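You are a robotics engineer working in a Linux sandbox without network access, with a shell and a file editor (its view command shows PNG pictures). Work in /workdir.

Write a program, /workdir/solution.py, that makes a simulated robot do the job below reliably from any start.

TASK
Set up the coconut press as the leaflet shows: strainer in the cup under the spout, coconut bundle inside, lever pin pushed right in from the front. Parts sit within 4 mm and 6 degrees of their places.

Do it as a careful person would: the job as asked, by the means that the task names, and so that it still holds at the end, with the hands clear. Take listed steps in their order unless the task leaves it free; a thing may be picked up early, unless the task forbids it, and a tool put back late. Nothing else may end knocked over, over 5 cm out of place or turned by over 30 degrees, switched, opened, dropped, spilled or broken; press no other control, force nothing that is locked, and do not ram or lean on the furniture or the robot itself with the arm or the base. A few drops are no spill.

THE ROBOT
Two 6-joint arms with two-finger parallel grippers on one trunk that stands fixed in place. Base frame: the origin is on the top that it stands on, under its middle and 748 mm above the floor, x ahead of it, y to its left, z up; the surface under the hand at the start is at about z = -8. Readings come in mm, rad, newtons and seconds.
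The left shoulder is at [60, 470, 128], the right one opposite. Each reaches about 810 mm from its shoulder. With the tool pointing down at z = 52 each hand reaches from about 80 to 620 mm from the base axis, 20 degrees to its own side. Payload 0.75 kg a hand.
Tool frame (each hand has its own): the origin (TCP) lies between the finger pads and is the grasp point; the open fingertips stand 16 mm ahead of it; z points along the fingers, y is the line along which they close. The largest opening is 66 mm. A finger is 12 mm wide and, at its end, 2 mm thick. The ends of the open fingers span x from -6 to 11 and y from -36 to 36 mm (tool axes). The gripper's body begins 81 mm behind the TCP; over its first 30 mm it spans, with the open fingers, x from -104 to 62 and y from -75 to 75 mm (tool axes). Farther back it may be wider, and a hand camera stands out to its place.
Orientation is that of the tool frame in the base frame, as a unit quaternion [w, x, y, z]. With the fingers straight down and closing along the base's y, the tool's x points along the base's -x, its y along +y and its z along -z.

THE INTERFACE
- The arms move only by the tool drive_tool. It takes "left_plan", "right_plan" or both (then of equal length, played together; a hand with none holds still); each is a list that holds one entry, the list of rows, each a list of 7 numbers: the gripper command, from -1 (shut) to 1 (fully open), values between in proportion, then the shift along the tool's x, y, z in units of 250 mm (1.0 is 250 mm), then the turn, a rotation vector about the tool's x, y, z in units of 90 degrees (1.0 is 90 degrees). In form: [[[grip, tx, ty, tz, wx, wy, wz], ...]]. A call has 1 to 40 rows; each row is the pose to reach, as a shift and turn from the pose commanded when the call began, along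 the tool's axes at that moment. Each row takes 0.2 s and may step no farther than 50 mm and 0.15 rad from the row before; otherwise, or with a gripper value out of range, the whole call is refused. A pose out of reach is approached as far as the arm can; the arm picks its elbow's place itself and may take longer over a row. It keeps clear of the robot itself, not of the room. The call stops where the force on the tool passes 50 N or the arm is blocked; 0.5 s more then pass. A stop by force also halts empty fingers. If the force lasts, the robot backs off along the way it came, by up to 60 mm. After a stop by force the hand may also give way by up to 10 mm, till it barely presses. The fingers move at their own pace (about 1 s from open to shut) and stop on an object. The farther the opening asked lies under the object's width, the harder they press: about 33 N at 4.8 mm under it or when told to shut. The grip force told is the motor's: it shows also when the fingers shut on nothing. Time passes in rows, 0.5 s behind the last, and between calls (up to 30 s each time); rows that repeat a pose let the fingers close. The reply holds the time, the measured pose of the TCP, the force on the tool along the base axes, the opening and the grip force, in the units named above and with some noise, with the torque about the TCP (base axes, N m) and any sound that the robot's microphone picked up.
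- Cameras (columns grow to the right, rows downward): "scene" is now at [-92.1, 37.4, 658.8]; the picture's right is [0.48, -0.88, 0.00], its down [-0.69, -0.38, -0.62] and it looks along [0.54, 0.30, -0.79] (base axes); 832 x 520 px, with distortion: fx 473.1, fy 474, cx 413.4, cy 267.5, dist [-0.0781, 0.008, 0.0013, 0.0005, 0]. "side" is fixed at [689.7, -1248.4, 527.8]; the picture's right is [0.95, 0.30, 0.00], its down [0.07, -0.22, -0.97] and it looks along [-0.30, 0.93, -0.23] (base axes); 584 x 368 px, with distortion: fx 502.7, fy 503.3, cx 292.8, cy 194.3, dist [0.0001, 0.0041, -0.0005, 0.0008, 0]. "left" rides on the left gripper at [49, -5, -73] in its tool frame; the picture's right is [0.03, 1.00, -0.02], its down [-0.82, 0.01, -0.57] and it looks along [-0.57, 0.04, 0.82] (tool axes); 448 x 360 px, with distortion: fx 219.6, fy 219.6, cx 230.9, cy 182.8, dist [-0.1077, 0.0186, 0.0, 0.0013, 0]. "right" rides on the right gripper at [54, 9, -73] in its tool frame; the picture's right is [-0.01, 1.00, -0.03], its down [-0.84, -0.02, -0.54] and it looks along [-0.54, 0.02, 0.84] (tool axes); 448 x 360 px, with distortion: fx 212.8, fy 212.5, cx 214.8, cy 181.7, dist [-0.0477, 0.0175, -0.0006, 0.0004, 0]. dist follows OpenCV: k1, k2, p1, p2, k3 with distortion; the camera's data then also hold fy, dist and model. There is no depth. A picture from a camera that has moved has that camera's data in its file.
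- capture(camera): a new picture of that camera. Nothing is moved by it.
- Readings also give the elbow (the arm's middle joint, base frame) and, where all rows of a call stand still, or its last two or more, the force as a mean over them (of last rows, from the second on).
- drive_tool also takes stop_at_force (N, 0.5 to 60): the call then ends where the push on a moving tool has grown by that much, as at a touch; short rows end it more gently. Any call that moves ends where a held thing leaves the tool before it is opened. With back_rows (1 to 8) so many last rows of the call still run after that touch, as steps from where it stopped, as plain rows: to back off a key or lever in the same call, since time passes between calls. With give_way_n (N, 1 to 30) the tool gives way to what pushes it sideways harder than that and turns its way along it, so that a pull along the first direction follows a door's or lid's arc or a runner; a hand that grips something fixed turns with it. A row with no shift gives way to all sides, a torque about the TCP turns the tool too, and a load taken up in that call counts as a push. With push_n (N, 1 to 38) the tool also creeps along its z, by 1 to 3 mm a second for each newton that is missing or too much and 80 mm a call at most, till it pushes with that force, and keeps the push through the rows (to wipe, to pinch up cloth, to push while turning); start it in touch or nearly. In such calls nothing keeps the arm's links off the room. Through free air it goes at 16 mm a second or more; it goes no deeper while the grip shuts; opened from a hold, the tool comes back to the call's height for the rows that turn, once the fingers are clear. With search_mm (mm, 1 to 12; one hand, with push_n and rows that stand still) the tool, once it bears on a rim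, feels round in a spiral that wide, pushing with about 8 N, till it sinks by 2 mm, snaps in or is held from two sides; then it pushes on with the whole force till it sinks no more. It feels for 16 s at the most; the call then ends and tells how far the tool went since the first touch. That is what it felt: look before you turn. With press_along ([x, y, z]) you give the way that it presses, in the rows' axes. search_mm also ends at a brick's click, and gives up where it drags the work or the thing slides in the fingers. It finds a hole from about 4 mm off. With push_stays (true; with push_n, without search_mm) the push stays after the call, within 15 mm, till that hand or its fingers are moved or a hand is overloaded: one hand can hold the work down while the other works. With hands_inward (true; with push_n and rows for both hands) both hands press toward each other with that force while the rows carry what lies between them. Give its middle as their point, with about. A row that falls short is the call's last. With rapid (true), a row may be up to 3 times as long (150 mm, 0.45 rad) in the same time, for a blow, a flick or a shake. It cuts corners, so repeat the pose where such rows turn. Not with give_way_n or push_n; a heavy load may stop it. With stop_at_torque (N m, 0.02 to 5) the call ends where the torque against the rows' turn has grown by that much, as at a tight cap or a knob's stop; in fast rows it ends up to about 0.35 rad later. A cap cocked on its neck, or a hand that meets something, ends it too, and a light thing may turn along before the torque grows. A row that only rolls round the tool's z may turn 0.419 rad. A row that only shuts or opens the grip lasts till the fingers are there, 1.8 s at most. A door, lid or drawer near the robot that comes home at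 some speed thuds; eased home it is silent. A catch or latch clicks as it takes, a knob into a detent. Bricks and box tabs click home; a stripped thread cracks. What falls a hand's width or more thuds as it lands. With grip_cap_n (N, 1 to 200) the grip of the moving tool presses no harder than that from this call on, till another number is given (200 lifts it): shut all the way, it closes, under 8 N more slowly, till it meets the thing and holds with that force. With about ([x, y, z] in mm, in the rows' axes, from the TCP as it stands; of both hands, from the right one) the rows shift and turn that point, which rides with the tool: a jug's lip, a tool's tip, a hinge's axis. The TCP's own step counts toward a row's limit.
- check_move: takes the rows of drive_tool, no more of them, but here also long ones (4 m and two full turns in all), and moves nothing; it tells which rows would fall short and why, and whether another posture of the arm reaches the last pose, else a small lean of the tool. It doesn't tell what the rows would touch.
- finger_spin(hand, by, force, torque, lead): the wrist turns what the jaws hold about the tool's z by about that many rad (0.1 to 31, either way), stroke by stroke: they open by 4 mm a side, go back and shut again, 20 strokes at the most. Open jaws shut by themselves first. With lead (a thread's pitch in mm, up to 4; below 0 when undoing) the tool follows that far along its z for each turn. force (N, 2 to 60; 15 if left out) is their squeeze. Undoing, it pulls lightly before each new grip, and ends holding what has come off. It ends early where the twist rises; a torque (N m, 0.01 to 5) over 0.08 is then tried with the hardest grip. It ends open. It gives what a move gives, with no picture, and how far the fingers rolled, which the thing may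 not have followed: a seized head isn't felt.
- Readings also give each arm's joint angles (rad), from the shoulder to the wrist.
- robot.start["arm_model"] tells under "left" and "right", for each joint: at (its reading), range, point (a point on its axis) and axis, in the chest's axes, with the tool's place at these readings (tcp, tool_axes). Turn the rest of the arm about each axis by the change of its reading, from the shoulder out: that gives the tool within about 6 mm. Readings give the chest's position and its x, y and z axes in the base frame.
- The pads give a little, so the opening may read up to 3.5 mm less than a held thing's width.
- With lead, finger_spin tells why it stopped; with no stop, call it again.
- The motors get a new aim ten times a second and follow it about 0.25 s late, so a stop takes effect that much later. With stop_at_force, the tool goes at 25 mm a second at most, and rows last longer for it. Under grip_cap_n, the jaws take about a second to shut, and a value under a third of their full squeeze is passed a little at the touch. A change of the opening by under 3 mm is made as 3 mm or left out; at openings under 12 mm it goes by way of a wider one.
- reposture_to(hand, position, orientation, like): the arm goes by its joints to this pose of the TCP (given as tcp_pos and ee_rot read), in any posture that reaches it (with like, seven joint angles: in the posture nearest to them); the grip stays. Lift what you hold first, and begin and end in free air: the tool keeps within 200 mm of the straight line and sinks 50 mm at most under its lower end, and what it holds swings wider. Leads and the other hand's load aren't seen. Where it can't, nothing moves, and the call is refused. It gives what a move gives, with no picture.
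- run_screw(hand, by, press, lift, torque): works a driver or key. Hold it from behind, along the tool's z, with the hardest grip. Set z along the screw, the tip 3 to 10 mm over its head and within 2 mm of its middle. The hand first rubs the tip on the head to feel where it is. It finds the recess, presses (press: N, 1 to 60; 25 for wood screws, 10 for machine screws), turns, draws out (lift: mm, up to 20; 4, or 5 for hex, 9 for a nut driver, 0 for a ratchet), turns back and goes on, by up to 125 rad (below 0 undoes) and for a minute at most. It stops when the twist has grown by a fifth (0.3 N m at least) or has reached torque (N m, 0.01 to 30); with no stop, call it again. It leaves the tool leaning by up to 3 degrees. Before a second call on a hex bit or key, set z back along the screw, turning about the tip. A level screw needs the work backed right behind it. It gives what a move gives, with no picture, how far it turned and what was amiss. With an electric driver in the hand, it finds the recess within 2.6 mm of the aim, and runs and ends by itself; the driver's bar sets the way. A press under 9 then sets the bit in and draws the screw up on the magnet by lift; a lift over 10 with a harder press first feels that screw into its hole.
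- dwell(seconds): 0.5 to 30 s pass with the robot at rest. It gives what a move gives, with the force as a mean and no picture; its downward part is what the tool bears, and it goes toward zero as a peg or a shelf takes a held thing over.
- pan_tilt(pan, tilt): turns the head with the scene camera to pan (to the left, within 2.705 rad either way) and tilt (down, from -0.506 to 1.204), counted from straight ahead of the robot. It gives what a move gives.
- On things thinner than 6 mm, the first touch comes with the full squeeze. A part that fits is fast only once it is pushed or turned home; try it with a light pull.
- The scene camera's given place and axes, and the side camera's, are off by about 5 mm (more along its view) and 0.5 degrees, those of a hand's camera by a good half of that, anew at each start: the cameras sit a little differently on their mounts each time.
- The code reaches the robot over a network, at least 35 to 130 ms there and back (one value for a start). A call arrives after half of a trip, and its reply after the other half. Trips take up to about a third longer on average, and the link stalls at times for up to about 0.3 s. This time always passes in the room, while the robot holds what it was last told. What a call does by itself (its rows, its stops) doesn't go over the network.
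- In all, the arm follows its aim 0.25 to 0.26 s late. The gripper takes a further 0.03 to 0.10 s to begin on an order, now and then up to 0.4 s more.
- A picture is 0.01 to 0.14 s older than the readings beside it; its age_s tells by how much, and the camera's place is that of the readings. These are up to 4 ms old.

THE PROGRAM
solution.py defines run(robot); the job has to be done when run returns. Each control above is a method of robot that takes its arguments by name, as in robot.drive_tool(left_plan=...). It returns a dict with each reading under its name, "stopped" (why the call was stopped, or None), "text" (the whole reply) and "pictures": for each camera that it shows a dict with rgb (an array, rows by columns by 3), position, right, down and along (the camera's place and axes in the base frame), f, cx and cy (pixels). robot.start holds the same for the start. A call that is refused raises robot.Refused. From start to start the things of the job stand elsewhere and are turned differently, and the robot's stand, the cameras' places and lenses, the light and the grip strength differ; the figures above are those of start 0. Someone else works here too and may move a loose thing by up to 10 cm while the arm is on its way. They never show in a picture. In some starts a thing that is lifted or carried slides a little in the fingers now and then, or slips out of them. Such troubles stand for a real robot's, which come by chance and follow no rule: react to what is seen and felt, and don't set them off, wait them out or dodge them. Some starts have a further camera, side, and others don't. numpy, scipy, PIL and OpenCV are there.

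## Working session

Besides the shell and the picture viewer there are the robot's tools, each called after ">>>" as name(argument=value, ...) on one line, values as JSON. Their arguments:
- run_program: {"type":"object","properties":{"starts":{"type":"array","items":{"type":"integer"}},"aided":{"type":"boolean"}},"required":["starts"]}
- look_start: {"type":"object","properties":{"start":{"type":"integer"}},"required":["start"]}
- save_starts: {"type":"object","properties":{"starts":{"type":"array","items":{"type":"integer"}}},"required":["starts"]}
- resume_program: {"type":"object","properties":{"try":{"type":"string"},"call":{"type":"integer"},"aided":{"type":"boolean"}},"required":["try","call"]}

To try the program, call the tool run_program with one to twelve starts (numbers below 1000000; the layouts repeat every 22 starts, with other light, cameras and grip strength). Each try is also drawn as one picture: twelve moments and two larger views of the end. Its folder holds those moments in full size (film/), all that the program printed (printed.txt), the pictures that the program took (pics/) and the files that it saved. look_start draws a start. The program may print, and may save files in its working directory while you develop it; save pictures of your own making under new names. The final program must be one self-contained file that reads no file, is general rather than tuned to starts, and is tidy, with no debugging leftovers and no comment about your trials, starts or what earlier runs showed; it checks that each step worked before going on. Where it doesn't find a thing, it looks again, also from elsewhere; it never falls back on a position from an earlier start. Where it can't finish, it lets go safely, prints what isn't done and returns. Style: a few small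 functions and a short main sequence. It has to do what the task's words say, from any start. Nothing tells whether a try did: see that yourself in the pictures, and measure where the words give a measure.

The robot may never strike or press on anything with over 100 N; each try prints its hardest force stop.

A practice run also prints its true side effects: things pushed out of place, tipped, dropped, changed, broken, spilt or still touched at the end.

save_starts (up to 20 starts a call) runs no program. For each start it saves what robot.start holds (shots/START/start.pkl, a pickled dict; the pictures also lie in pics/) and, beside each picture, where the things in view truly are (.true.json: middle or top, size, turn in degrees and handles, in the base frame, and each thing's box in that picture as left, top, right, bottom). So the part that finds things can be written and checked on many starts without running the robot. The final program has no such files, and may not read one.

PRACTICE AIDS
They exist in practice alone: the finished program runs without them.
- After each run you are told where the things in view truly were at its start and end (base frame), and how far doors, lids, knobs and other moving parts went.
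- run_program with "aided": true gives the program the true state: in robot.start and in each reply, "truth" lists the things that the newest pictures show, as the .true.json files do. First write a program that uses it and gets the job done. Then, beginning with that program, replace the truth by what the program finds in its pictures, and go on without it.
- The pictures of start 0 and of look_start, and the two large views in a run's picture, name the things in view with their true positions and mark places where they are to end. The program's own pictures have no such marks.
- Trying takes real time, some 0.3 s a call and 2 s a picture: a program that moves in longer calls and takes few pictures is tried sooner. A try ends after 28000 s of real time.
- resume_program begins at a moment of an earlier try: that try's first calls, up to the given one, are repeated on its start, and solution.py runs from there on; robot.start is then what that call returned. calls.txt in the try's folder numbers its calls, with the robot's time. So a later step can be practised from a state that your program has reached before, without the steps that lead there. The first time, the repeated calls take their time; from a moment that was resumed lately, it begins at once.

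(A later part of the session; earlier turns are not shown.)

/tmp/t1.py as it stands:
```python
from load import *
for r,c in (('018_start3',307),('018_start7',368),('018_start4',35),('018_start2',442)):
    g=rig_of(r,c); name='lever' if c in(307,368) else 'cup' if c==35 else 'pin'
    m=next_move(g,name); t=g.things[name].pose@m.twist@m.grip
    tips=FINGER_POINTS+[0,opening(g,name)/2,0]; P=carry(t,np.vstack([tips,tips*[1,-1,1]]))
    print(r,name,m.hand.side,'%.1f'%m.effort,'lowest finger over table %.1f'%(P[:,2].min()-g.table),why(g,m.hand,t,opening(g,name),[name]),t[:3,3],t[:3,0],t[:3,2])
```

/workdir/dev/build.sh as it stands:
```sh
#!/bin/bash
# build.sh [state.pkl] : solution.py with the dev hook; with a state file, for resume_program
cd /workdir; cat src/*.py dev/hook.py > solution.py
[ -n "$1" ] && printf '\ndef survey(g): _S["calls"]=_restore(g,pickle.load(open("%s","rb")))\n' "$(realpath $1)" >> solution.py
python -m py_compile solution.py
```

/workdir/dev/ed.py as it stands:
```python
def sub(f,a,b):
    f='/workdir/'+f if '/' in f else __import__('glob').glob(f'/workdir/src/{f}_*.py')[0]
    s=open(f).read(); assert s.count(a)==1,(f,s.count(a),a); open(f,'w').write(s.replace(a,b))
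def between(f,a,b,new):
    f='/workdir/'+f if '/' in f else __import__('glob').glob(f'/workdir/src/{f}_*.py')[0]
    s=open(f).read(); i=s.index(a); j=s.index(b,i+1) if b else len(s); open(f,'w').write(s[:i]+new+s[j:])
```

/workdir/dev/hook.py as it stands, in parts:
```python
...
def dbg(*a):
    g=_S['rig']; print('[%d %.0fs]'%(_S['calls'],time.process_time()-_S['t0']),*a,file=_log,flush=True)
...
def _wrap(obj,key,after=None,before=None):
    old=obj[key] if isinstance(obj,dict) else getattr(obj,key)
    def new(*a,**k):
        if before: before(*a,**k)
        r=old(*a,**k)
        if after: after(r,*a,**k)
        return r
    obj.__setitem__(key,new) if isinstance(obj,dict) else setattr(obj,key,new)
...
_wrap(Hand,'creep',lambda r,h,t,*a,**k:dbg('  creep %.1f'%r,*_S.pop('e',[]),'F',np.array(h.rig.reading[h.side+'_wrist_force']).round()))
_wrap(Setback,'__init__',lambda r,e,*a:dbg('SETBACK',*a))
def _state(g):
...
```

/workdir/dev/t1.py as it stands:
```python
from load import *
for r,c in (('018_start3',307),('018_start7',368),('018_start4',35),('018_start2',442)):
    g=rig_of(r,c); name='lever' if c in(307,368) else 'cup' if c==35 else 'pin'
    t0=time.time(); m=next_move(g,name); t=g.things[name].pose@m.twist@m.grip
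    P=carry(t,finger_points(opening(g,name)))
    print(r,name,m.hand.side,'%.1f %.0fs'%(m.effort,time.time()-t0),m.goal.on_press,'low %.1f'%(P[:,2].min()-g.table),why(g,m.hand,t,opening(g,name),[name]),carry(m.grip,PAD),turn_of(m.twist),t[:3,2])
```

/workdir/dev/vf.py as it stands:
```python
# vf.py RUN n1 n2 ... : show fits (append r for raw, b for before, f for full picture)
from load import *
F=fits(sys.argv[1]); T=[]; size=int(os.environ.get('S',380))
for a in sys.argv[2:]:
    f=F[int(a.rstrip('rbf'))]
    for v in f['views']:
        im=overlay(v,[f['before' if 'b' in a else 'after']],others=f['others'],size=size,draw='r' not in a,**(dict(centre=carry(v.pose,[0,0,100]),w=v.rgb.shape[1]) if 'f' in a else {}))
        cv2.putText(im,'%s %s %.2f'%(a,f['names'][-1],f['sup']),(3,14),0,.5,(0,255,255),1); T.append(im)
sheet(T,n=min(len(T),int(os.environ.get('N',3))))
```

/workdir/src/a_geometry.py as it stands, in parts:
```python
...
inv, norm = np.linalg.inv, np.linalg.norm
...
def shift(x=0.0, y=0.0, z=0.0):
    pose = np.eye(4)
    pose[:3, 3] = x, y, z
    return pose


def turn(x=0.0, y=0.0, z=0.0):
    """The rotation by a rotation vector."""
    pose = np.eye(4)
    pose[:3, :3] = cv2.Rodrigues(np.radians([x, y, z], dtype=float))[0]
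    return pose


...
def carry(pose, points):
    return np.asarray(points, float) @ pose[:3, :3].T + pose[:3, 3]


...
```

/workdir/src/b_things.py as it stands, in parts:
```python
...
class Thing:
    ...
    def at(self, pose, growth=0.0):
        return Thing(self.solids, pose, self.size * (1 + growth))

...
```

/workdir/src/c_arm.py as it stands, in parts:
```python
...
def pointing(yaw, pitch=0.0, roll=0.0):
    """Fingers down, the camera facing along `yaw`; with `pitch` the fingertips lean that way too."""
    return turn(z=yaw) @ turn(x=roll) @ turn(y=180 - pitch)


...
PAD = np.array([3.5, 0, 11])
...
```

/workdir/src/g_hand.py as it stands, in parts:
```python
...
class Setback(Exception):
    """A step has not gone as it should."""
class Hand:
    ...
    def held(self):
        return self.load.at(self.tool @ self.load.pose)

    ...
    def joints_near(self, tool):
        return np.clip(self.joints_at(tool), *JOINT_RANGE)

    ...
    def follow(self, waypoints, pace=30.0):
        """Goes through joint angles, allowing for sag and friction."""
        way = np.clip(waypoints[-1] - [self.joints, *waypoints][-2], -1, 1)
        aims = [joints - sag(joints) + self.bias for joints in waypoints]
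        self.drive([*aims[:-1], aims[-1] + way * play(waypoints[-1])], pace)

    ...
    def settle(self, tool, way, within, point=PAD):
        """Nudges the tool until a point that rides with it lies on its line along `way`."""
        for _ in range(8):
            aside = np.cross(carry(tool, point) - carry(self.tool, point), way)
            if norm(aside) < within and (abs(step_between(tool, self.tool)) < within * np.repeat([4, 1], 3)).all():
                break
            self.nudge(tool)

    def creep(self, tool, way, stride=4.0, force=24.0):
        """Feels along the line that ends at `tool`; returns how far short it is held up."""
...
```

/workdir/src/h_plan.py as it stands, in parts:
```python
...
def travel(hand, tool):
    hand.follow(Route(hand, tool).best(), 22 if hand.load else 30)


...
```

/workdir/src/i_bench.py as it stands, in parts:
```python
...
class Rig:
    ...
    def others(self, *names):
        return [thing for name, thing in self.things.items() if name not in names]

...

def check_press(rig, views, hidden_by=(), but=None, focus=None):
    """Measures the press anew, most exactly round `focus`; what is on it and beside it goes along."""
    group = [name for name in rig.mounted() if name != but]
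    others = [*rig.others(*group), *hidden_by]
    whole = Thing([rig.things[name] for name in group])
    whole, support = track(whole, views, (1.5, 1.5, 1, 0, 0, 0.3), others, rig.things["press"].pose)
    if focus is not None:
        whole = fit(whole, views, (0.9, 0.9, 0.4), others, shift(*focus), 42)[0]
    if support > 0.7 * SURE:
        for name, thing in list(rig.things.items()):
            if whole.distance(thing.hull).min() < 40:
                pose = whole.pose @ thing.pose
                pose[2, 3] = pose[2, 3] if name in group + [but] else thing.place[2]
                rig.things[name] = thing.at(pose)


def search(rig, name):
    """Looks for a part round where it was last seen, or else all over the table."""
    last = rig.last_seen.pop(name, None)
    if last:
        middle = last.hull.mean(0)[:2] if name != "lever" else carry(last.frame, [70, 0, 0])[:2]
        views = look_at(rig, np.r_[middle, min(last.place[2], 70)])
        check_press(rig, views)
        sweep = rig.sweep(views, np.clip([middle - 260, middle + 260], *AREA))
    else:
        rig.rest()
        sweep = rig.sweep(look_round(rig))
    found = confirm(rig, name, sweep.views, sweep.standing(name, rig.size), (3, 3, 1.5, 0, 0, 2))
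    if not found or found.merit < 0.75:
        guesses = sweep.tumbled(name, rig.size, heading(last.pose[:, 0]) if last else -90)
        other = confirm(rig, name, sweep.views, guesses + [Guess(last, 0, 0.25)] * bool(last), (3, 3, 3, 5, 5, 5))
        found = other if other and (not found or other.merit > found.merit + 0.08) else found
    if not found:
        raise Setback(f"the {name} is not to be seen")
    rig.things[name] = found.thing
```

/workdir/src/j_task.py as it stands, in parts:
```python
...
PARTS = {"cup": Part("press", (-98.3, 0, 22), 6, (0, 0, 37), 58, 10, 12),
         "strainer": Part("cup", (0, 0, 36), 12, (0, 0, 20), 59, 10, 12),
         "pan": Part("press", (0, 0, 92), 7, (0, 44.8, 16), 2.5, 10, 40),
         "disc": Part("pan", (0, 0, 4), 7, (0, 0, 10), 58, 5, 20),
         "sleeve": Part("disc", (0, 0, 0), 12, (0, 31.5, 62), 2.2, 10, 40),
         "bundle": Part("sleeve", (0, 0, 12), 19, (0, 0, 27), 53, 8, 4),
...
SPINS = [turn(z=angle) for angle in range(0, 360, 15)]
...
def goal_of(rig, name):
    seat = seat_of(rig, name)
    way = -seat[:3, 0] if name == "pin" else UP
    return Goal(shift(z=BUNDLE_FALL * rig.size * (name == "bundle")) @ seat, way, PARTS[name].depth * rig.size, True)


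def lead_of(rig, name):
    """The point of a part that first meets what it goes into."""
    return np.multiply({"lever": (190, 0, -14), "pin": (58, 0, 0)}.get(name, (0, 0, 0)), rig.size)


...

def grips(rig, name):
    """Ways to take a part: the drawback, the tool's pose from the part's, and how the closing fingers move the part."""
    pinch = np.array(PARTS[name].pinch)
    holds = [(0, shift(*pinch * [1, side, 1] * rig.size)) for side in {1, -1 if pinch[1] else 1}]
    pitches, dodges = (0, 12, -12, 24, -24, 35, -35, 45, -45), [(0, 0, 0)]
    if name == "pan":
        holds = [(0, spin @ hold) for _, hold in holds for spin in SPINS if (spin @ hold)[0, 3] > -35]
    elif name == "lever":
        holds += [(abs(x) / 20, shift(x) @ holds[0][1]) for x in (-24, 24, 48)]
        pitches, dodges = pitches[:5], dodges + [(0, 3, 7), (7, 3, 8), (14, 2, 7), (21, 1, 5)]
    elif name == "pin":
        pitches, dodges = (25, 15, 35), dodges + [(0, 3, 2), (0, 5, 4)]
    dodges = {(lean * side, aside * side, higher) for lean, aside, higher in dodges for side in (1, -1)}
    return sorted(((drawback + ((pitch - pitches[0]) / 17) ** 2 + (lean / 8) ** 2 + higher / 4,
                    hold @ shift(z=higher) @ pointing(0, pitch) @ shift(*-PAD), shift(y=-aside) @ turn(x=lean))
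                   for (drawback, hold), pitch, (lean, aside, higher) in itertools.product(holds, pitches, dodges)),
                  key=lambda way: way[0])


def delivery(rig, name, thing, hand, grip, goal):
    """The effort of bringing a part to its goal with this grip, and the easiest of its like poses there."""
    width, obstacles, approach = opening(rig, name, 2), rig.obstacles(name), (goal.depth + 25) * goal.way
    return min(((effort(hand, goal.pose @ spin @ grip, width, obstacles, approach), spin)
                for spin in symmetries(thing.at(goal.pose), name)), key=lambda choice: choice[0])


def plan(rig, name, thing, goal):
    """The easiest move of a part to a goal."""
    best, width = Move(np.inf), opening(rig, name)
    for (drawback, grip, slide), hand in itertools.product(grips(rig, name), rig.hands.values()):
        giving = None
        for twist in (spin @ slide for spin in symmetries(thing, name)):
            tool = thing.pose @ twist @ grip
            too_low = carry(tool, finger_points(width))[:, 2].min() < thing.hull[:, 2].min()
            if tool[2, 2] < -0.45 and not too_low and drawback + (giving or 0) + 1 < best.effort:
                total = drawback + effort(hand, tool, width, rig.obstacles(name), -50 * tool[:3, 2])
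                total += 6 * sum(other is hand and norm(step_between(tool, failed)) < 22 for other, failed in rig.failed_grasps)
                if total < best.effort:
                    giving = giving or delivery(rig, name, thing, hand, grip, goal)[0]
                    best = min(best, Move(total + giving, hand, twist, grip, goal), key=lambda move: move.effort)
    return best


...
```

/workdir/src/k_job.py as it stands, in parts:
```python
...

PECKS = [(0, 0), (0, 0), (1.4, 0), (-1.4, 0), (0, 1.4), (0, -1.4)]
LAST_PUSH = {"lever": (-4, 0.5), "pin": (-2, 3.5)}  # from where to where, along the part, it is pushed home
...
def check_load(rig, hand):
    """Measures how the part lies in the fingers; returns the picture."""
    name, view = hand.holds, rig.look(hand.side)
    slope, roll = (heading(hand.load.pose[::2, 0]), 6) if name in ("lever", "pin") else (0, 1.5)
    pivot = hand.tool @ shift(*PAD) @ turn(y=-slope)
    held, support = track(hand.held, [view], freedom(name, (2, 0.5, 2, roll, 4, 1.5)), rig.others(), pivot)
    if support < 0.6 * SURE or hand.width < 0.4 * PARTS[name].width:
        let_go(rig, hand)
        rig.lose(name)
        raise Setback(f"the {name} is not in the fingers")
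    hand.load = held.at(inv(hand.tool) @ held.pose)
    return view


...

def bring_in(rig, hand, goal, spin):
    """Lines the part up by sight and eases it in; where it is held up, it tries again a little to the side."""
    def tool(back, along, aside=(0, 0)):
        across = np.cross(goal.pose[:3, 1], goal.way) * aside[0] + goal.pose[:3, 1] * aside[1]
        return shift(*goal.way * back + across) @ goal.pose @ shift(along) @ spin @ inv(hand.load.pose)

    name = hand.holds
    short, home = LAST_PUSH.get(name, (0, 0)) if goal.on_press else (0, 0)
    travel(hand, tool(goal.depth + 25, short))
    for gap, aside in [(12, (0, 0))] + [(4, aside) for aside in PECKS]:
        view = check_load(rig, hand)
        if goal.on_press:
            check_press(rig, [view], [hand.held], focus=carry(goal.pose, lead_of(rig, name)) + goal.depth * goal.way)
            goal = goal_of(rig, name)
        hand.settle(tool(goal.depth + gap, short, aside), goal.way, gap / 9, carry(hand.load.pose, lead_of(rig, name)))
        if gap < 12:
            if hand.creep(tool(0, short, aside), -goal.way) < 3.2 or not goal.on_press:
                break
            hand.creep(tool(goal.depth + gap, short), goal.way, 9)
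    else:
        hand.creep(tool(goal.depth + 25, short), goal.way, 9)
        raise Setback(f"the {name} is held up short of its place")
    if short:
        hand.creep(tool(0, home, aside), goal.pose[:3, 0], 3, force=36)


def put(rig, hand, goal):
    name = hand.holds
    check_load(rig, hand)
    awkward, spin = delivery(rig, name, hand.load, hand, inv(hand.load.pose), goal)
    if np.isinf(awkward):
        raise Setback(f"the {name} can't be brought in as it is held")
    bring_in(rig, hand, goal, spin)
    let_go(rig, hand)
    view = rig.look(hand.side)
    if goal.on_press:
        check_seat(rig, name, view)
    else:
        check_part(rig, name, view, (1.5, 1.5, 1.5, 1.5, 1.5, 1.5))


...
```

```bash
cd /workdir && cat runs/020*/dev.txt | cut -c1-200
```

```text
[307 1s] TAKE lever left effort 16.3 seat tilt 21 [-74.  16. 113.  27.  46.   5.]
[310 1s]   fit#1 lever 0.70 [-1.1  0.1  0.   0.   0.   0.2]
[318 1s]   settle 6 [ 0.3  0.5 -0.6]
[319 2s]   fit#2 lever 0.67 [ 1.4  0.2  0.5  0.  -0.   0. ]
[323 2s]   creep 0.7 -23,5,-2 8,-4,6 -6,2,4 1,-2,-8 F [ 0. -2.  4.]
[324 2s]   shut 27.5 20.7
[326 2s]   fit#3 lever 0.58 [ 1.1  1.1 -4.7 -5.8 -3.6 -0.2]
[329 4s]   fit#4 lever 0.69 [-0.1  0.3 -1.6 -0.1  2.9  0.4]
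[329 4s]   fit#5 whole 0.42 [ 0.5  1.2  0.1  0.  -0.  -0.3]
[329 4s]   fit#6 whole 0.34 [ 0.7  0.   0.1 -0.  -0.   0. ]
[332 4s]   settle 3 [ 0.2  0.3 -0.2]
[333 4s]   fit#7 lever 0.65 [ 0.  -0.   0.1  0.  -0.1 -0. ]
[333 5s]   fit#8 whole 0.42 [ 0.8 -0.7 -0.4 -0.   0.   0.7]
[333 5s]   fit#9 whole 0.39 [-0.  -0.1  0.1  0.  -0.  -0. ]
[336 5s]   settle 3 [-0.4 -0.  -0.7]
[345 5s]   creep 15.9 -5,4,19 -2,-1,-12 -6,7,-1 -7,9,42 -2,3,-18 -2,2,38 4,0,35 1,-2,40 2,4,39 F [ 5. -6. 14.]
[350 5s]   creep -2.0 9,-15,-22 9,-2,-23 7,-1,-9 7,-1,-9 2,-1,20 F [-4.  5. -7.]
[351 5s]   fit#10 lever 0.61 [ -2.8  -1.9   3.1   1.4 -19.7  -4.5]
[351 5s]   fit#11 whole 0.55 [-0.7 -0.2 -0.6  0.  -0.   0.3]
[351 5s]   fit#12 whole 0.00 [0. 0. 0. 0. 0. 0.]
[352 5s] SETBACK the left arm was stopped: out of reach
[353 6s]   fit#13 lever 0.73 [-0.1 -0.   0.1 -0.6  0.1  0. ]
[355 8s]   fit#14 lever 0.73 [-0.2 -0.3  0.2 -0.7 -1.3  1.4]
[359 8s]   settle 4 [-0.1 -0.   0.1]
[360 8s]   fit#15 lever 0.74 [-0.6 -0.1 -0.4 -0.  -0.8  0.3]
[362 8s]   settle 2 [ 0.1 -0.  -0.1]
[368 8s]   creep 2.1 4,-4,15 5,-9,17 5,-9,17 5,-9,17 5,-9,17 4,-5,21 F [-2.  4.  9.]
[372 8s]   creep 0.4 2,9,-18 3,9,-1 14,9,7 F [ 1. -0. -5.]
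[375 8s]   fit#16 lever 0.56 [ 0.6  1.3 -1.4  1.5  1.8  0.3]
[375 9s] TAKE lever left effort 7.6 seat tilt 16 [-73.  10. 121.  21.  49.   3.]
[378 9s]   fit#17 lever 0.49 [ 0.9  0.5 -0.9  0.  -0.   0.4]
[383 9s]   settle 3 [-0.1 -0.   0.3]
[384 9s]   fit#18 lever 0.43 [-0.1 -0.2  0.4 -0.  -0.   0. ]
[388 9s]   creep -0.0 -1,-9,-2 -2,-2,-5 -2,4,-7 -0,-4,-1 F [ 0. -2.  4.]
[389 9s]   shut 26.1 21.2
[391 9s]   fit#19 lever 0.65 [ 0.4  2.2 -0.8 -5.6 -2.6 -0. ]
[393 11s]   fit#20 lever 0.60 [-0.1  0.1  0.6  0.1  0.6 -0.1]
[393 11s]   fit#21 whole 0.41 [ 0.   0.1  0.3  0.  -0.   0.5]
[393 11s]   fit#22 whole 0.51 [-1.6 -0.4  0.1 -0.  -0.   0. ]
[394 11s]   settle 1 [-0.9  0.1 -2.4]
[395 11s]   fit#23 lever 0.64 [ 0.1 -0.  -0.2 -0.1 -0.2  0. ]
[395 11s]   fit#24 whole 0.46 [-0.7  0.7 -2.7 -0.  -0.  -0.7]
[395 12s]   fit#25 whole 0.50 [ 0.2  0.5  0.2 -0.   0.  -0. ]
[397 12s]   settle 2 [-0.1  0.3  0.1]
[409 12s]   creep 1.2 3,-2,5 1,2,5 -0,4,20 -8,-12,-31 3,-2,-17 -3,-11,-21 13,-11,18 2,4,23 4,1,24 7,-3,13 8,2,13 5,-0,12 F [-1.  2.  6.]
[414 12s]   creep 2.1 19,14,22 22,26,26 23,20,19 23,20,19 24,19,15 F [1. 4. 8.]
[419 12s]   creep 0.6 -9,-3,-27 0,2,-10 7,-2,3 7,0,-5 F [-6.  8. -7.]
[422 12s]   fit#26 whole 0.54 [ 2.7  1.8  3.8  0.  -0.  -1.1]
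[422 12s]   fit#27 lever 0.33 [ 1.6 -4.   4.1  1.8 -1.8 -0.2]
[422 12s] lever off [ 0.  -2.6  5.3  2.2 -1.9  0.3]
[422 12s] TAKE lever left effort 2.5 seat tilt 3 [-50.  10.  74.   0.  94.  47.]
[425 12s]   fit#28 lever 0.47 [-0.7  3.7 -3.4 -0.   0.  -0.5]
[428 12s]   settle 1 [-0.2 -0.4 -0.2]
[429 12s]   fit#29 lever 0.35 [ 0.8 -0.5  0.6 -0.  -0.   0.1]
[433 12s]   creep -0.2 -15,11,-8 -5,2,-3 -3,-6,9 -2,-8,-3 F [ 7. -8.  4.]
[434 12s]   shut 0.0 16.9
[436 12s]   fit#30 lever 0.38 [ 0.5 -1.1  1.5  8.9  3.6  0.6]
[440 12s]   creep -0.0 2,-2,10 11,-12,10 6,-6,1 F [-8.  8. -8.]
[442 12s] SETBACK the lever is not in the fingers
[459 15s]   fit#31 whole 0.47 [-1.2 -0.5 -0.9 -0.   0.   0.1]
[459 17s] find lever [209.1 349.1   8.9] yaw -133 tilt 0 sup 0.50 like 0.28
[459 17s] TAKE lever left effort 2.4 seat tilt 0 [-70. -11. 146.  -0.  45.  64.]
[463 17s]   fit#32 lever 0.48 [-1.9  2.1 -2.8  0.   0.  -0.1]
[468 18s]   settle 3 [-0.3  0.8 -0.5]
[469 18s]   fit#33 lever 0.45 [ 0.7 -0.1  0.1 -0.   0.  -0. ]
[473 18s]   creep -0.5 -1,23,2 1,7,1 -2,-3,-6 -0,-8,-6 F [ 0. -2.  4.]
[474 18s]   shut 28.8 21.5
[476 18s]   fit#34 lever 0.71 [-1.1  0.2 13.6 -0.3 -0.8  0.3]
[478 20s]   fit#35 lever 0.59 [ 0.1 -0.   0.1 -0.  -0.3 -0.1]
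[478 20s]   fit#36 whole 0.70 [ 0.4 -0.3 -0.  -0.   0.   0.2]
[478 20s]   fit#37 whole 0.00 [ 0.  0.  0. -0. -0. -0.]
[479 20s]   settle 1 [-0.3  0.2  0. ]
[480 20s]   fit#38 lever 0.57 [-0.1 -0.1 -0.1 -0.3  0.1  0.1]
[480 20s]   fit#39 whole 0.63 [-0.2  0.7  0.  -0.   0.   0.2]
[480 20s]   fit#40 whole 0.00 [-0.  0.  0.  0.  0. -0.]
[483 20s]   settle 3 [-0.   0.4  1.4]
[496 21s]   creep 8.3 8,1,-7 -3,1,13 -1,-1,25 2,-4,-3 2,11,1 5,1,-17 11,11,17 11,11,38 12,16,23 7,12,40 7,12,42 5,15,34 3,16,40 F [-1.  3. 10.]
[503 21s]   creep 1.5 -22,-8,-26 -8,1,1 3,-6,-6 0,-3,-21 -0,-3,-15 5,-9,-15 5,-9,-15 F [ 4. -6.  1.]
[504 21s]   fit#41 lever 0.64 [  0.7  -0.    2.6   0.1 -20.1  -0.3]
[504 21s]   fit#42 whole 0.53 [-0.1 -0.5  0.6  0.   0.  -0.4]
[504 21s]   fit#43 whole 0.00 [ 0.  0.  0.  0. -0.  0.]
[511 21s]   settle 7 [ 0.  -0.3 -1.2]
[523 21s]   creep 9.5 -5,9,37 -4,12,22 -0,6,15 0,-11,-9 2,-13,7 -2,-4,2 -5,8,7 1,13,5 5,14,32 5,15,44 5,15,40 5,15,40 F [ 1.  1. 14.]
[528 21s]   creep -0.8 8,-22,-35 1,-16,-68 5,-5,-46 1,-2,-33 -0,-8,8 F [-3.  4. -5.]
[529 21s]   fit#44 lever 0.72 [ -0.1   0.   -0.   -0.  -19.9  -0. ]
[529 21s]   fit#45 whole 0.69 [-0.7 -0.  -0.5 -0.  -0.   0.1]
[529 21s]   fit#46 whole 0.00 [-0.  0.  0.  0.  0.  0.]
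[530 21s] SETBACK the left arm was stopped: out of reach
[531 22s]   fit#47 lever 0.80 [-0.2 -0.  -0.1  0.  -0.2  0. ]
[533 24s]   fit#48 lever 0.75 [-0.1 -0.   0.3  0.1 -0.   0.1]
[536 24s]   settle 3 [ 0.6  1.  -0.9]
[537 24s]   fit#49 lever 0.66 [ 0.1 -0.  -0.1 -0.1 -0.1 -0. ]
[545 24s]   settle 8 [ 0.6 -0.7  5.7]
[546 24s]   creep 11.7 -1,-9,40 F [  2. -11.  25.]
[551 24s]   creep -2.0 4,53,-65 -24,5,-56 -3,-25,1 3,-10,22 F [-3. 13.  0.]
[554 24s]   fit#50 lever 0.51 [ 0.   0.9  3.9 -0.  -0.6  0.2]
[554 24s] TAKE lever left effort 2.7 seat tilt 1 [-70.  17. 106.  -0.  57.  20.]
[557 25s]   fit#51 lever 0.50 [-0.5 -0.1  5.2 -0.   0.   0.1]
[565 25s]   settle 6 [-0.4 -0.  -0.4]
[566 25s]   fit#52 lever 0.50 [-0.1  0.1 -1.2  0.  -0.  -0. ]
[571 25s]   creep -0.0 5,-5,3 4,-2,3 6,-5,2 3,4,9 1,8,-1 F [-1.  5.  2.]
[572 25s]   shut 0.0 16.1
[574 25s]   fit#53 lever 0.31 [-1.7 -0.  -0.5 -5.9 -5.3 -2. ]
[579 25s]   creep 0.4 -2,4,-24 -3,7,-9 -1,1,-3 1,-4,-4 F [  4. -10.   0.]
[581 25s] SETBACK the lever is not in the fingers
[596 27s]   fit#54 whole 0.46 [ 0.  -0.3 -1.4 -0.  -0.  -0.1]
[596 29s] find lever [201.3 200.6  10.2] yaw -89 tilt 0 sup 0.37 like 0.26
[596 37s] find lever [201.1 199.1  10.1] yaw -90 tilt 89 sup 0.59 like 0.26
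[596 38s] SETBACK the lever can't be taken as it lies
[611 40s]   fit#55 whole 0.46 [ 0.3  0.1 -0.3 -0.   0.   0.1]
[611 42s] find lever none
[611 49s] find lever [201.1 198.9   9.4] yaw -90 tilt 89 sup 0.64 like 0.26
[611 50s] SETBACK the lever can't be taken as it lies
[613 50s] END
```

```bash
cd /workdir/dev && S=400 N=3 python vf.py 020_start3 3f 7f 10f 23f 27f 38f
```

```text
(no output)
```

View /tmp/a.png

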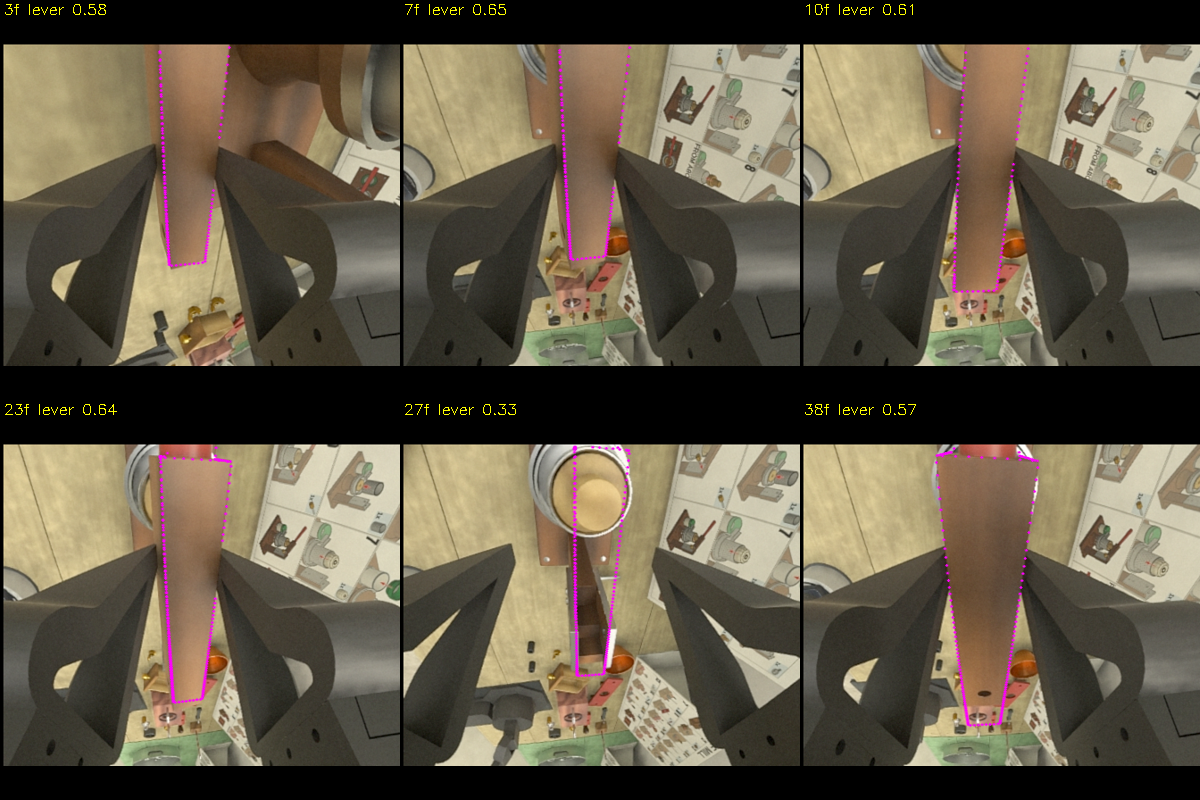

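```bash
cd /workdir/dev
python - <<'E'
from ed import *
between('j','def grips(','def delivery','''def grips(rig, name, square):
    """Ways to take a part: the drawback, the tool's pose from the part's, and how the closing fingers move the part.

    Beside something the fingers may lean, stand aside or take it higher; leaning, they don't hold it `square`.
    """
    pinch = np.array(PARTS[name].pinch)
    holds = [(0, shift(*pinch * [1, side, 1] * rig.size)) for side in {1, -1 if pinch[1] else 1}]
    pitches, dodges = (0, 12, -12, 24, -24, 35, -35, 45, -45), [(0, 0, 0)]
    if name == "pan":
        holds = [(0, spin @ hold) for _, hold in holds for spin in SPINS if (spin @ hold)[0, 3] > -35]
    elif name == "lever":
        holds = [(abs(x) / 10 + abs(roll) / 20, shift(x) @ holds[0][1] @ turn(x=roll)) for x in (0, -24, 24, 48) for roll in (0, 90)]
        pitches, dodges = pitches[:5], dodges + [(0, 3, 7)] + ([] if square else [(7, 3, 8), (14, 2, 7), (21, 1, 5)])
    elif name == "pin":
        pitches, dodges = (25, 15, 35), dodges + [(0, 3, 2), (0, 5, 4)]
    dodges = {(lean * side, aside * side, higher) for lean, aside, higher in dodges for side in (1, -1)}
    return sorted(((drawback + ((pitch - pitches[0]) / 17) ** 2 + (lean / 10) ** 2 + higher / 4,
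                    hold @ shift(z=higher) @ pointing(0, pitch, lean) @ shift(*-PAD), shift(y=-aside))
                   for (drawback, hold), pitch, (lean, aside, higher) in itertools.product(holds, pitches, dodges)),
                  key=lambda way: way[0])


''')
sub('j','grips(rig, name), rig.hands','grips(rig, name, goal.on_press), rig.hands')
sub('i','def check_press(rig, views, hidden_by=(), but=None, focus=None):','def check_press(rig, views, but=None, focus=None):')
sub('i','others = [*rig.others(*group), *hidden_by]','others = rig.others(*group)')
sub('i','''    if not found or found.merit < 0.75:''','''    if not found or found.merit < 0.75 or name == "lever":''')
sub('k','''if name in ("lever", "pin") else (0, 1.5)''','''if name == "pin" else (0, 1.5)''')
sub('k','''    hand.load = held.at(inv(hand.tool) @ held.pose)
''','''    hand.load = held.at(inv(hand.tool) @ held.pose)
    view.robot_solids.append(held)
''')
between('k','def bring_in(','def put(','''class Insertion:
    """Brings the part that a hand holds along the last stretch to its goal."""

    def __init__(self, hand, goal, spin):
        self.rig, self.hand, self.name, self.goal, self.spin = hand.rig, hand, hand.holds, goal, spin
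        self.lead = lead_of(self.rig, self.name)
        self.short, self.home = LAST_PUSH.get(self.name, (0, 0)) if goal.on_press else (0, 0)

    def pose(self, back, aside=(0, 0)):
        sideways, way = self.goal.pose[:3, 1], self.goal.way
        return shift(*back * way + np.array(aside) @ [sideways, np.cross(sideways, way)]) @ self.goal.pose @ shift(self.short) @ self.spin

    def tool(self, back, aside=(0, 0)):
        return self.pose(back, aside) @ inv(self.hand.load.pose)

    def sight(self, views):
        if self.goal.on_press:
            check_press(self.rig, views, focus=carry(self.pose(self.goal.depth), self.lead))
            self.goal = goal_of(self.rig, self.name)

    def approach(self):
        """The lever hides the cheeks, so these are sighted with it held to either side."""
        travel(self.hand, self.tool(self.goal.depth + 25))
        views = [check_load(self.rig, self.hand)]
        for aside in (22, -22) if self.name == "lever" else (0,):
            self.sight(views[:self.name != "lever"])
            self.hand.follow([self.hand.joints_near(self.tool(self.goal.depth + 12, (aside, 0)))], 12)
            views.append(check_load(self.rig, self.hand))
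        self.sight(views[1:])

    def ease_in(self, aside):
        """Whether the part goes in; one that is held up may give way in the fingers, so it is looked at too."""
        self.hand.settle(self.tool(self.goal.depth + 4, aside), self.goal.way, 0.45, carry(self.hand.load.pose, self.lead))
        for back in (self.goal.depth - 9, 0) if self.name in LAST_PUSH else (0,):
            left = self.hand.creep(self.tool(back, aside), -self.goal.way)
            check_load(self.rig, self.hand)
            lag = (carry(self.hand.held.pose, self.lead) - carry(self.pose(back), self.lead)) @ self.goal.way
            if self.goal.on_press and (left > 3.2 or lag > 4.5):
                return False
        if self.short:
            along = self.goal.pose[:3, 0]
            self.hand.creep(shift(*(self.home - self.short) * along) @ self.tool(0, aside), along, 3, force=36)
        return True

    def run(self):
        """Where the part is held up, it is tried again a little to the side."""
        self.approach()
        for aside in PECKS.get(self.name, PECKS[None]):
            if self.ease_in(aside):
                return
            self.hand.creep(shift(*self.goal.way * self.room()) @ self.hand.tool, self.goal.way, 9)
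            self.sight([check_load(self.rig, self.hand)][:self.name != "lever"])
        raise Setback(f"the {self.name} is held up short of its place")

    def room(self):
        return (carry(self.pose(self.goal.depth + 6), self.lead) - carry(self.hand.held.pose, self.lead)) @ self.goal.way


''')
sub('k','        if self.goal.on_press:\n            check_press','        if views and self.goal.on_press:\n            check_press')
sub('k','    bring_in(rig, hand, goal, spin)\n','    Insertion(hand, goal, spin).run()\n')
sub('k','PECKS = [(0, 0), (0, 0), (1.4, 0), (-1.4, 0), (0, 1.4), (0, -1.4)]','''PECKS = {None: [(0, 0), (0, 0), (1.4, 0), (-1.4, 0), (0, 1.4), (0, -1.4)], "lever": [(0, 0), (1, 0), (-1, 0), (2, 0), (-2, 0)]}''')
sub('dev/hook.py',"_wrap(Setback,","_wrap(Insertion,'ease_in',lambda r,i,a:r or dbg('NOTE peck',i.name))\n_wrap(Setback,")
E
python t1.py; cd ..; dev/build.sh runs/018_start3/state_307.pkl
```

```text
018_start3 lever left 24.6 2s False low 7.3 (array([-74.,  16., 113.,  27.,  46.,   6.]), {'press': 0.8, 'pan': 3.7}) [149.5   0.    5. ] [0. 0. 0.] [ 0.36 -0.05 -0.93]
018_start7 lever left 15.7 1s False low 5.0 (array([-73.,  27.,  95.,  26.,  65.,   5.]), {'pan': 3.6}) [92.7  0.   5. ] [0. 0. 0.] [ 0.36  0.19 -0.91]
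018_start4 cup left 2.3 0s True low 31.9 (array([-50., -25., 152.,  -0.,  53., -35.]), {}) [ 0.    0.   36.57] [  0.   0. -15.] [ 0. -0. -1.]
018_start2 pin right 7.3 0s True low 0.1 (array([53., 47., 59.,  2., 53., 41.]), {}) [-1.93  0.    2.  ] [15.  0.  0.] [ 0.19  0.3  -0.93]
```

>>> resume_program(try="018_start3", call=307)

```text
start 3: the program ran to its end; ended at 1103 s after 436 calls; force stops 0; side effects: none; picture: runs/021_start3/film.png
truly, at the start (base frame, mm): milk cup middle [122.0, 306.0, 24.0], turned -101.0 degrees; milk strainer middle [263.0, 414.0, 11.0], turned -76.0 degrees; spouted pan middle [360.0, 432.0, 10.0], turned -91.0 degrees; drain disc middle [367.0, 559.0, 5.0], turned -30.0 degrees; pierced sleeve middle [496.0, 414.0, 38.0], turned -147.0 degrees; coconut bundle middle [306.0, -78.0, 20.0], turned -101.0 degrees; plunger middle [83.0, 82.0, 28.0], turned -122.0 degrees; press lever middle [255.0, 187.0, 14.0], turned -97.0 degrees; pivot pin middle [373.0, -21.0, 9.0], turned -95.0 degrees; clamp plate middle [364.0, -486.0, 14.0], turned -115.0 degrees; plate rest middle [364.0, -486.0, 5.0], turned -115.0 degrees; powder drawer middle [252.0, -344.0, 22.0], turned -124.0 degrees; picture leaflet middle [546.0, -540.0, 137.0], turned -96.0 degrees; copper hopper middle [402.0, -266.0, 26.0], turned -91.0 degrees; wing nut middle [291.0, -246.0, 9.0], turned -145.0 degrees; spacer middle [169.0, -272.0, 13.0], turned -41.0 degrees
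truly, at the end (base frame, mm): milk cup middle [347.0, 269.0, 47.0], turned -77.0 degrees; milk strainer middle [348.0, 268.0, 72.0], turned -128.0 degrees; spouted pan middle [339.0, 188.0, 107.0], turned -96.0 degrees; pierced sleeve middle [338.0, 167.0, 139.0], turned -154.0 degrees; plunger middle [338.0, 167.0, 183.0], turned -172.0 degrees; press lever middle [338.0, 190.0, 227.0], turned -96.0 degrees; pivot pin middle [373.0, -21.0, 9.0], turned -95.0 degrees; clamp plate middle [364.0, -486.0, 14.0], turned -115.0 degrees; plate rest middle [364.0, -486.0, 5.0], turned -115.0 degrees; woven tray middle [252.0, 779.0, 11.0], turned -96.0 degrees; powder drawer middle [252.0, -344.0, 22.0], turned -124.0 degrees; picture leaflet middle [546.0, -540.0, 137.0], turned -96.0 degrees; drip plate middle [454.0, 701.0, 7.0], turned -129.0 degrees; copper hopper middle [402.0, -266.0, 26.0], turned -91.0 degrees; spacer middle [169.0, -272.0, 13.0], turned -41.0 degrees; wing nut middle [291.0, -246.0, 9.0], turned -145.0 degrees
Setback: the lever is held up short of its place
Setback: the pin can't be taken as it lies
Setback: the pin can't be taken as it lies
Setback: the pin can't be taken as it lies
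Setback: the pin can't be taken as it lies
Setback: the pin can't be taken as it lies
Setback: the pin can't be taken as it lies
Not done: these parts are not in their places: pin
```

```bash
cd /workdir && cat runs/021*/dev.txt | cut -c1-160 | head -80
```

```text
[307 2s] TAKE lever left effort 24.6 [220.  60.] tilt 21 [-74.  16. 113.  27.  46.   6.]
[310 2s]   fit#1 lever 0.71 [-0.7 -0.   0.1  0.   0.   0.1]
[314 2s]   settle 2 [ 0.  -0.3  0.5]
[315 2s]   fit#2 lever 0.62 [ 0.5 -0.1  0.   0.   0.   0.1]
[319 2s]   creep 0.4 -16,7,-21 -4,3,-3 -6,-9,3 -3,12,-1 F [ 0. -3.  3.]
[320 2s]   shut 27.5 20.9
[322 2s]   fit#3 lever 0.65 [-2.3 -0.8  2.  -3.  -0.5 -0.4]
[324 4s]   fit#4 lever 0.71 [-0.   0.  -0.2 -0.2 -0.   0.1]
[326 4s]   fit#5 lever 0.63 [ 0.1 -0.   0.   0.1 -0.1  0. ]
[328 4s]   fit#6 lever 0.65 [-0.   0.   0.1 -0.1  0.1 -0. ]
[336 4s]   settle 8 [-0.3 -0.2  2.3]
[342 4s]   creep 8.1 -2,-6,0 -4,-10,16 -3,-8,29 -1,-8,35 -3,-5,36 -4,-11,52 F [-3. 15.  9.]
[343 4s]   fit#7 lever 0.62 [ 0.2 -0.1 -0.2 -0.6  0.7 -0.2]
[346 4s]   creep 0.5 7,-8,10 7,-8,10 3,-9,5 F [  3. -19.   2.]
[347 4s]   fit#8 lever 0.69 [ -7.2   1.2   3.9 -10.6   1.   -0.1]
[352 4s]   creep -1.9 -3,3,-34 3,5,-29 12,11,-13 -8,-11,17 F [-0. -1. -4.]
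[355 4s]   fit#9 lever 0.72 [ 0.   2.3 -1.8  3.8  0.6 -0.4]
[355 4s] TAKE lever left effort 2.1 seat tilt 15 [-78.  45.  62.  15.  72.   7.]
[358 4s]   fit#10 lever 0.57 [ 1.1 -0.8  0.2  0.   0.  -0.1]
[362 4s]   settle 2 [-0.4  0.6  0.5]
[363 4s]   fit#11 lever 0.53 [ 0.4  0.4  1.4 -0.   0.   0.1]
[367 4s]   creep -0.2 4,5,0 9,2,-9 -3,13,-3 -12,5,-5 F [-2. 12.  2.]
[368 4s]   shut 24.2 21.4
[370 5s]   fit#12 lever 0.76 [12.8 -0.8 -5.   7.5 -1.  -0.3]
[372 7s]   fit#13 lever 0.66 [ 0.6 -1.7 -0.   1.  -0.2  0.1]
[374 7s]   fit#14 lever 0.58 [ 0.   0.   0.3  0.   0.5 -0. ]
[376 7s]   fit#15 lever 0.69 [ 0.2  0.  -0.2 -0.  -0.6 -0. ]
[376 7s]   fit#16 whole 0.55 [-0.7  0.6  0.8 -0.   0.  -0. ]
[376 7s]   fit#17 whole 0.76 [ 0.6  0.7 -0.1 -0.   0.   0. ]
[384 8s]   settle 8 [0.  0.8 0.1]
[390 8s]   creep 0.6 6,8,11 6,0,6 13,-1,28 6,-6,7 2,-8,13 -6,3,6 F [-1.  2.  2.]
[391 8s]   fit#18 lever 0.62 [-1.6 -0.7 -0.4 -0.  -4.8  0.6]
[391 8s] NOTE peck lever
[393 8s]   creep 0.2 2,6,-30 3,-9,-2 F [ 2. -3. -2.]
[394 8s]   fit#19 lever 0.61 [ 0.1 -0.1  0.2  0.2  0.4  0. ]
[401 8s]   settle 7 [-0.4  0.1  0.1]
[409 8s]   creep -1.7 -1,-2,-1 -0,-0,16 -1,-13,9 -2,-11,16 -2,-11,10 5,-6,10 5,-6,10 0,1,-17 F [ 3. -6.  8.]
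[410 8s]   fit#20 lever 0.57 [ 1.  -0.4  1.   1.1 -7.1 -0.2]
[410 8s] NOTE peck lever
[415 8s]   creep -0.2 3,-7,-42 1,-4,-42 9,-8,-41 5,-3,-20 4,-1,2 F [ 6. -9.  4.]
[416 8s]   fit#21 lever 0.57 [ 0.5 -0.1 -0.   0.1 -0.2  0. ]
[424 8s]   settle 8 [-0.6 -0.6  0.8]
[432 8s]   creep 0.5 5,8,-3 -1,5,15 -4,6,36 6,-1,3 2,-1,21 3,-2,15 3,-2,15 4,4,5 F [ 0. -1.  7.]
[433 8s]   fit#22 lever 0.62 [-0.1  0.4  1.8 -1.5 -6.5 -0.9]
[433 8s] NOTE peck lever
[435 8s]   creep -0.7 0,-6,-46 6,-7,7 F [-1.  1. -5.]
[436 8s]   fit#23 lever 0.61 [-1.8  0.  -0.5  0.  -0.9  0. ]
[439 8s]   settle 3 [-0.2 -0.1 -1.8]
[443 8s]   creep 0.7 4,-11,4 -1,-2,37 -2,2,2 -1,4,7 F [  5. -10.   7.]
[444 8s]   fit#24 lever 0.69 [ 0.2  0.1 -0.  -0.2 -4.8 -0.3]
[444 8s] NOTE peck lever
[446 8s]   creep -2.0 -0,-9,-28 8,-11,20 F [ 4. -5.  2.]
[447 8s]   fit#25 lever 0.66 [-0.  -0.   0.   0.1 -0.1 -0. ]
[455 8s]   settle 8 [ 0.2  0.2 -0.7]
[458 8s]   creep 0.4 -3,5,10 -9,13,0 3,5,-10 F [ 2. -2. -1.]
[459 8s]   fit#26 lever 0.62 [ 0.3 -0.   0.1  0.   0.   0.1]
[471 8s]   creep 1.1 -1,1,11 1,0,39 -1,-0,25 1,1,10 3,2,12 9,2,-11 11,-1,8 10,1,24 10,1,24 12,7,17 10,7,10 8,11,11 F [  8. -11.  19.]
[472 9s]   fit#27 lever 0.62 [  0.    0.7   0.1  -0.  -11.2  -0.6]
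[472 9s] NOTE peck lever
[480 9s]   creep 0.6 -5,-0,-59 -13,-11,-11 -8,-10,-28 -6,-9,-16 -4,-8,-16 -4,-8,-16 1,-3,-10 1,4,-6 F [ 4. -8.  2.]
[481 9s]   fit#28 lever 0.66 [ 0.1 -0.1 -0.3 -0.1  0.3 -0.2]
[481 9s] SETBACK the lever is held up short of its place
[482 9s]   fit#29 lever 0.67 [-0.2 -0.  -0.   0.  -0.1  0. ]
[484 11s]   fit#30 lever 0.75 [ 0.  -0.1 -0.   0.   0.1 -0. ]
[486 11s]   fit#31 lever 0.70 [-0.8  0.3  1.  -0.5 -1.5 -0.1]
[488 11s]   fit#32 lever 0.70 [ 0.   0.  -0.3  0.1  0.5  0.2]
[492 11s]   settle 4 [ 0.1  0.3 -2. ]
[496 11s]   creep 9.6 2,-6,24 2,-6,40 2,-6,40 1,-3,42 F [-2.  4. 13.]
[497 11s]   fit#33 lever 0.66 [-0.1 -0.1  0.1 -0.1 -0.7  0.1]
[501 11s]   creep 2.5 0,-2,24 5,-18,30 4,-16,23 8,-1,25 F [-0.  0.  9.]
[502 11s]   fit#34 lever 0.64 [ 0.1 -0.  -0.1 -0.1 -1.1  0.3]
[506 11s]   creep -0.1 -1,-13,18 10,-0,21 6,3,5 F [-2. 10.  1.]
[509 11s]   fit#35 lever 0.67 [ 4.4  1.3 -1.3  2.6  2.1  0.3]
[509 12s] TAKE lever left effort 12.6 [220.   0.] tilt 20 [-71.   4. 130.  23.  32.   3.]
[512 12s]   fit#36 lever 0.48 [-2.   0.6 -0.7 -0.  -0.   0.6]
[516 12s]   settle 2 [ 0.7 -0.1 -0.2]
[517 12s]   fit#37 lever 0.46 [-0.5 -0.3  0.1  0.  -0.   0. ]
[522 12s]   creep 0.2 -11,18,-6 -17,1,-2 -3,-1,2 -11,1,-0 -7,3,-1 F [-1.  2.  2.]
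[523 12s]   shut 26.6 20.9
[525 12s]   fit#38 lever 0.61 [ 0.6 -0.1 -2.2 -2.1 -2.3  1.9]
```

```bash
cd /workdir/dev && S=400 N=3 python vf.py 021_start3 12f 15f 17 19f 21f; cat ../runs/021*/dev.txt | cut -c1-130 | sed -n '81,125p' | grep -v "creep -\|creep 0"
```

```text
[527 14s]   fit#39 lever 0.77 [ 0.2 -0.2 -0.7 -4.1 -0.1  0.4]
[529 14s]   fit#40 lever 0.69 [ 0.   0.   0.1 -0.1 -0.1  0. ]
[531 14s]   fit#41 lever 0.73 [-0.  -0.  -0.1  0.1 -0.1  0. ]
[535 14s]   settle 4 [-0.2 -0.1  1.6]
[540 14s]   creep 8.6 -4,-4,-8 2,-4,27 -2,-12,37 7,-13,49 3,-14,37 F [-3. 14. 12.]
[541 14s]   fit#42 lever 0.65 [ 0.  -0.   0.  -0.   0.3 -0.2]
[545 14s]   creep 1.1 4,-9,12 2,-10,12 2,-10,12 -4,-4,11 F [ 1. -4.  2.]
[546 14s]   fit#43 lever 0.60 [ 0.  -0.  -0.   0.   0.  -0.1]
[554 14s]   fit#44 lever 0.55 [ 0.4  0.2 -0.9 -1.5 -0.1  0. ]
[554 14s] TAKE lever left effort 2.8 seat tilt 13 [-73.  48.  55.  -5.  66.  18.]
[557 14s]   fit#45 lever 0.62 [-0.5 -0.7  1.1 -0.  -0.   0.1]
[562 14s]   settle 3 [ 0.2 -0.4  1. ]
[563 15s]   fit#46 lever 0.61 [-0.3  0.4 -0.3  0.   0.  -0.1]
[569 15s]   shut 22.6 20.8
[571 15s]   fit#47 lever 0.76 [-0.2 -0.2  0.2 -1.1 -0.2  0.2]
[574 17s]   fit#48 lever 0.65 [ 0.  -0.   0.   0.1 -0.1 -0. ]
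[576 17s]   fit#49 lever 0.64 [-0.   0.  -0.1 -0.   0.1  0. ]
[578 17s]   fit#50 lever 0.68 [ 0.  0. -0. -0. -0. -0.]
[578 18s]   fit#51 whole 0.62 [ 2.3 -0.1 -0.9 -0.   0.  -0.5]
[578 18s]   fit#52 whole 0.57 [ 1.5  0.2 -0.1 -0.  -0.  -0. ]
[582 18s]   settle 4 [ 0.3  0.3 -0.7]
[587 18s]   fit#53 lever 0.65 [ 0.  -0.1  0.2  0.2  0.  -0. ]
[593 18s]   fit#54 lever 0.62 [ 0.4 -0.3 -0.3  1.2  0.7 -0.3]
[603 19s]   fit#55 whole 0.56 [ 0.6 -1.9 -0.6 -0.   0.   0.6]
[603 19s]   fit#56 lever 0.69 [-0.7  5.6 -2.8 -0.3 -0.4 -1.6]
[603 19s] lever off [-0.6  5.5 -2.1 -0.  -0.6 -1.7]
[603 19s] TAKE lever left effort 3.1 seat tilt 1 [-49.  12.  73.  -0.  95.  49.]
[606 19s]   fit#57 lever 0.61 [-0.5  0.7 -0.5  0.   0.  -0.1]
[610 19s]   settle 2 [ 0.5  0.1 -0.5]
[611 19s]   fit#58 lever 0.62 [-0.2 -0.1  1.  -0.  -0.   0.1]
[616 19s]   shut 22.6 20.9
[618 19s]   fit#59 lever 0.61 [-0.4  0.7 -0.1  0.2  0.2 -0. ]
[620 20s]   fit#60 lever 0.63 [ 0.  -0.   0.1  0.2  0.1 -0. ]
[622 21s]   fit#61 lever 0.66 [-0.  -0.  -0.2 -0.1 -0.  -0.1]
[624 21s]   fit#62 lever 0.65 [-0.   0.1  0.1 -0.3 -0.  -0. ]
[624 21s]   fit#63 whole 0.55 [-0.4  0.4  0.  -0.  -0.   0. ]
[624 21s]   fit#64 whole 0.67 [ 0.2  0.6  0.3 -0.   0.  -0. ]
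[625 21s]   settle 1 [-0.3 -0.2 -1.2]
```

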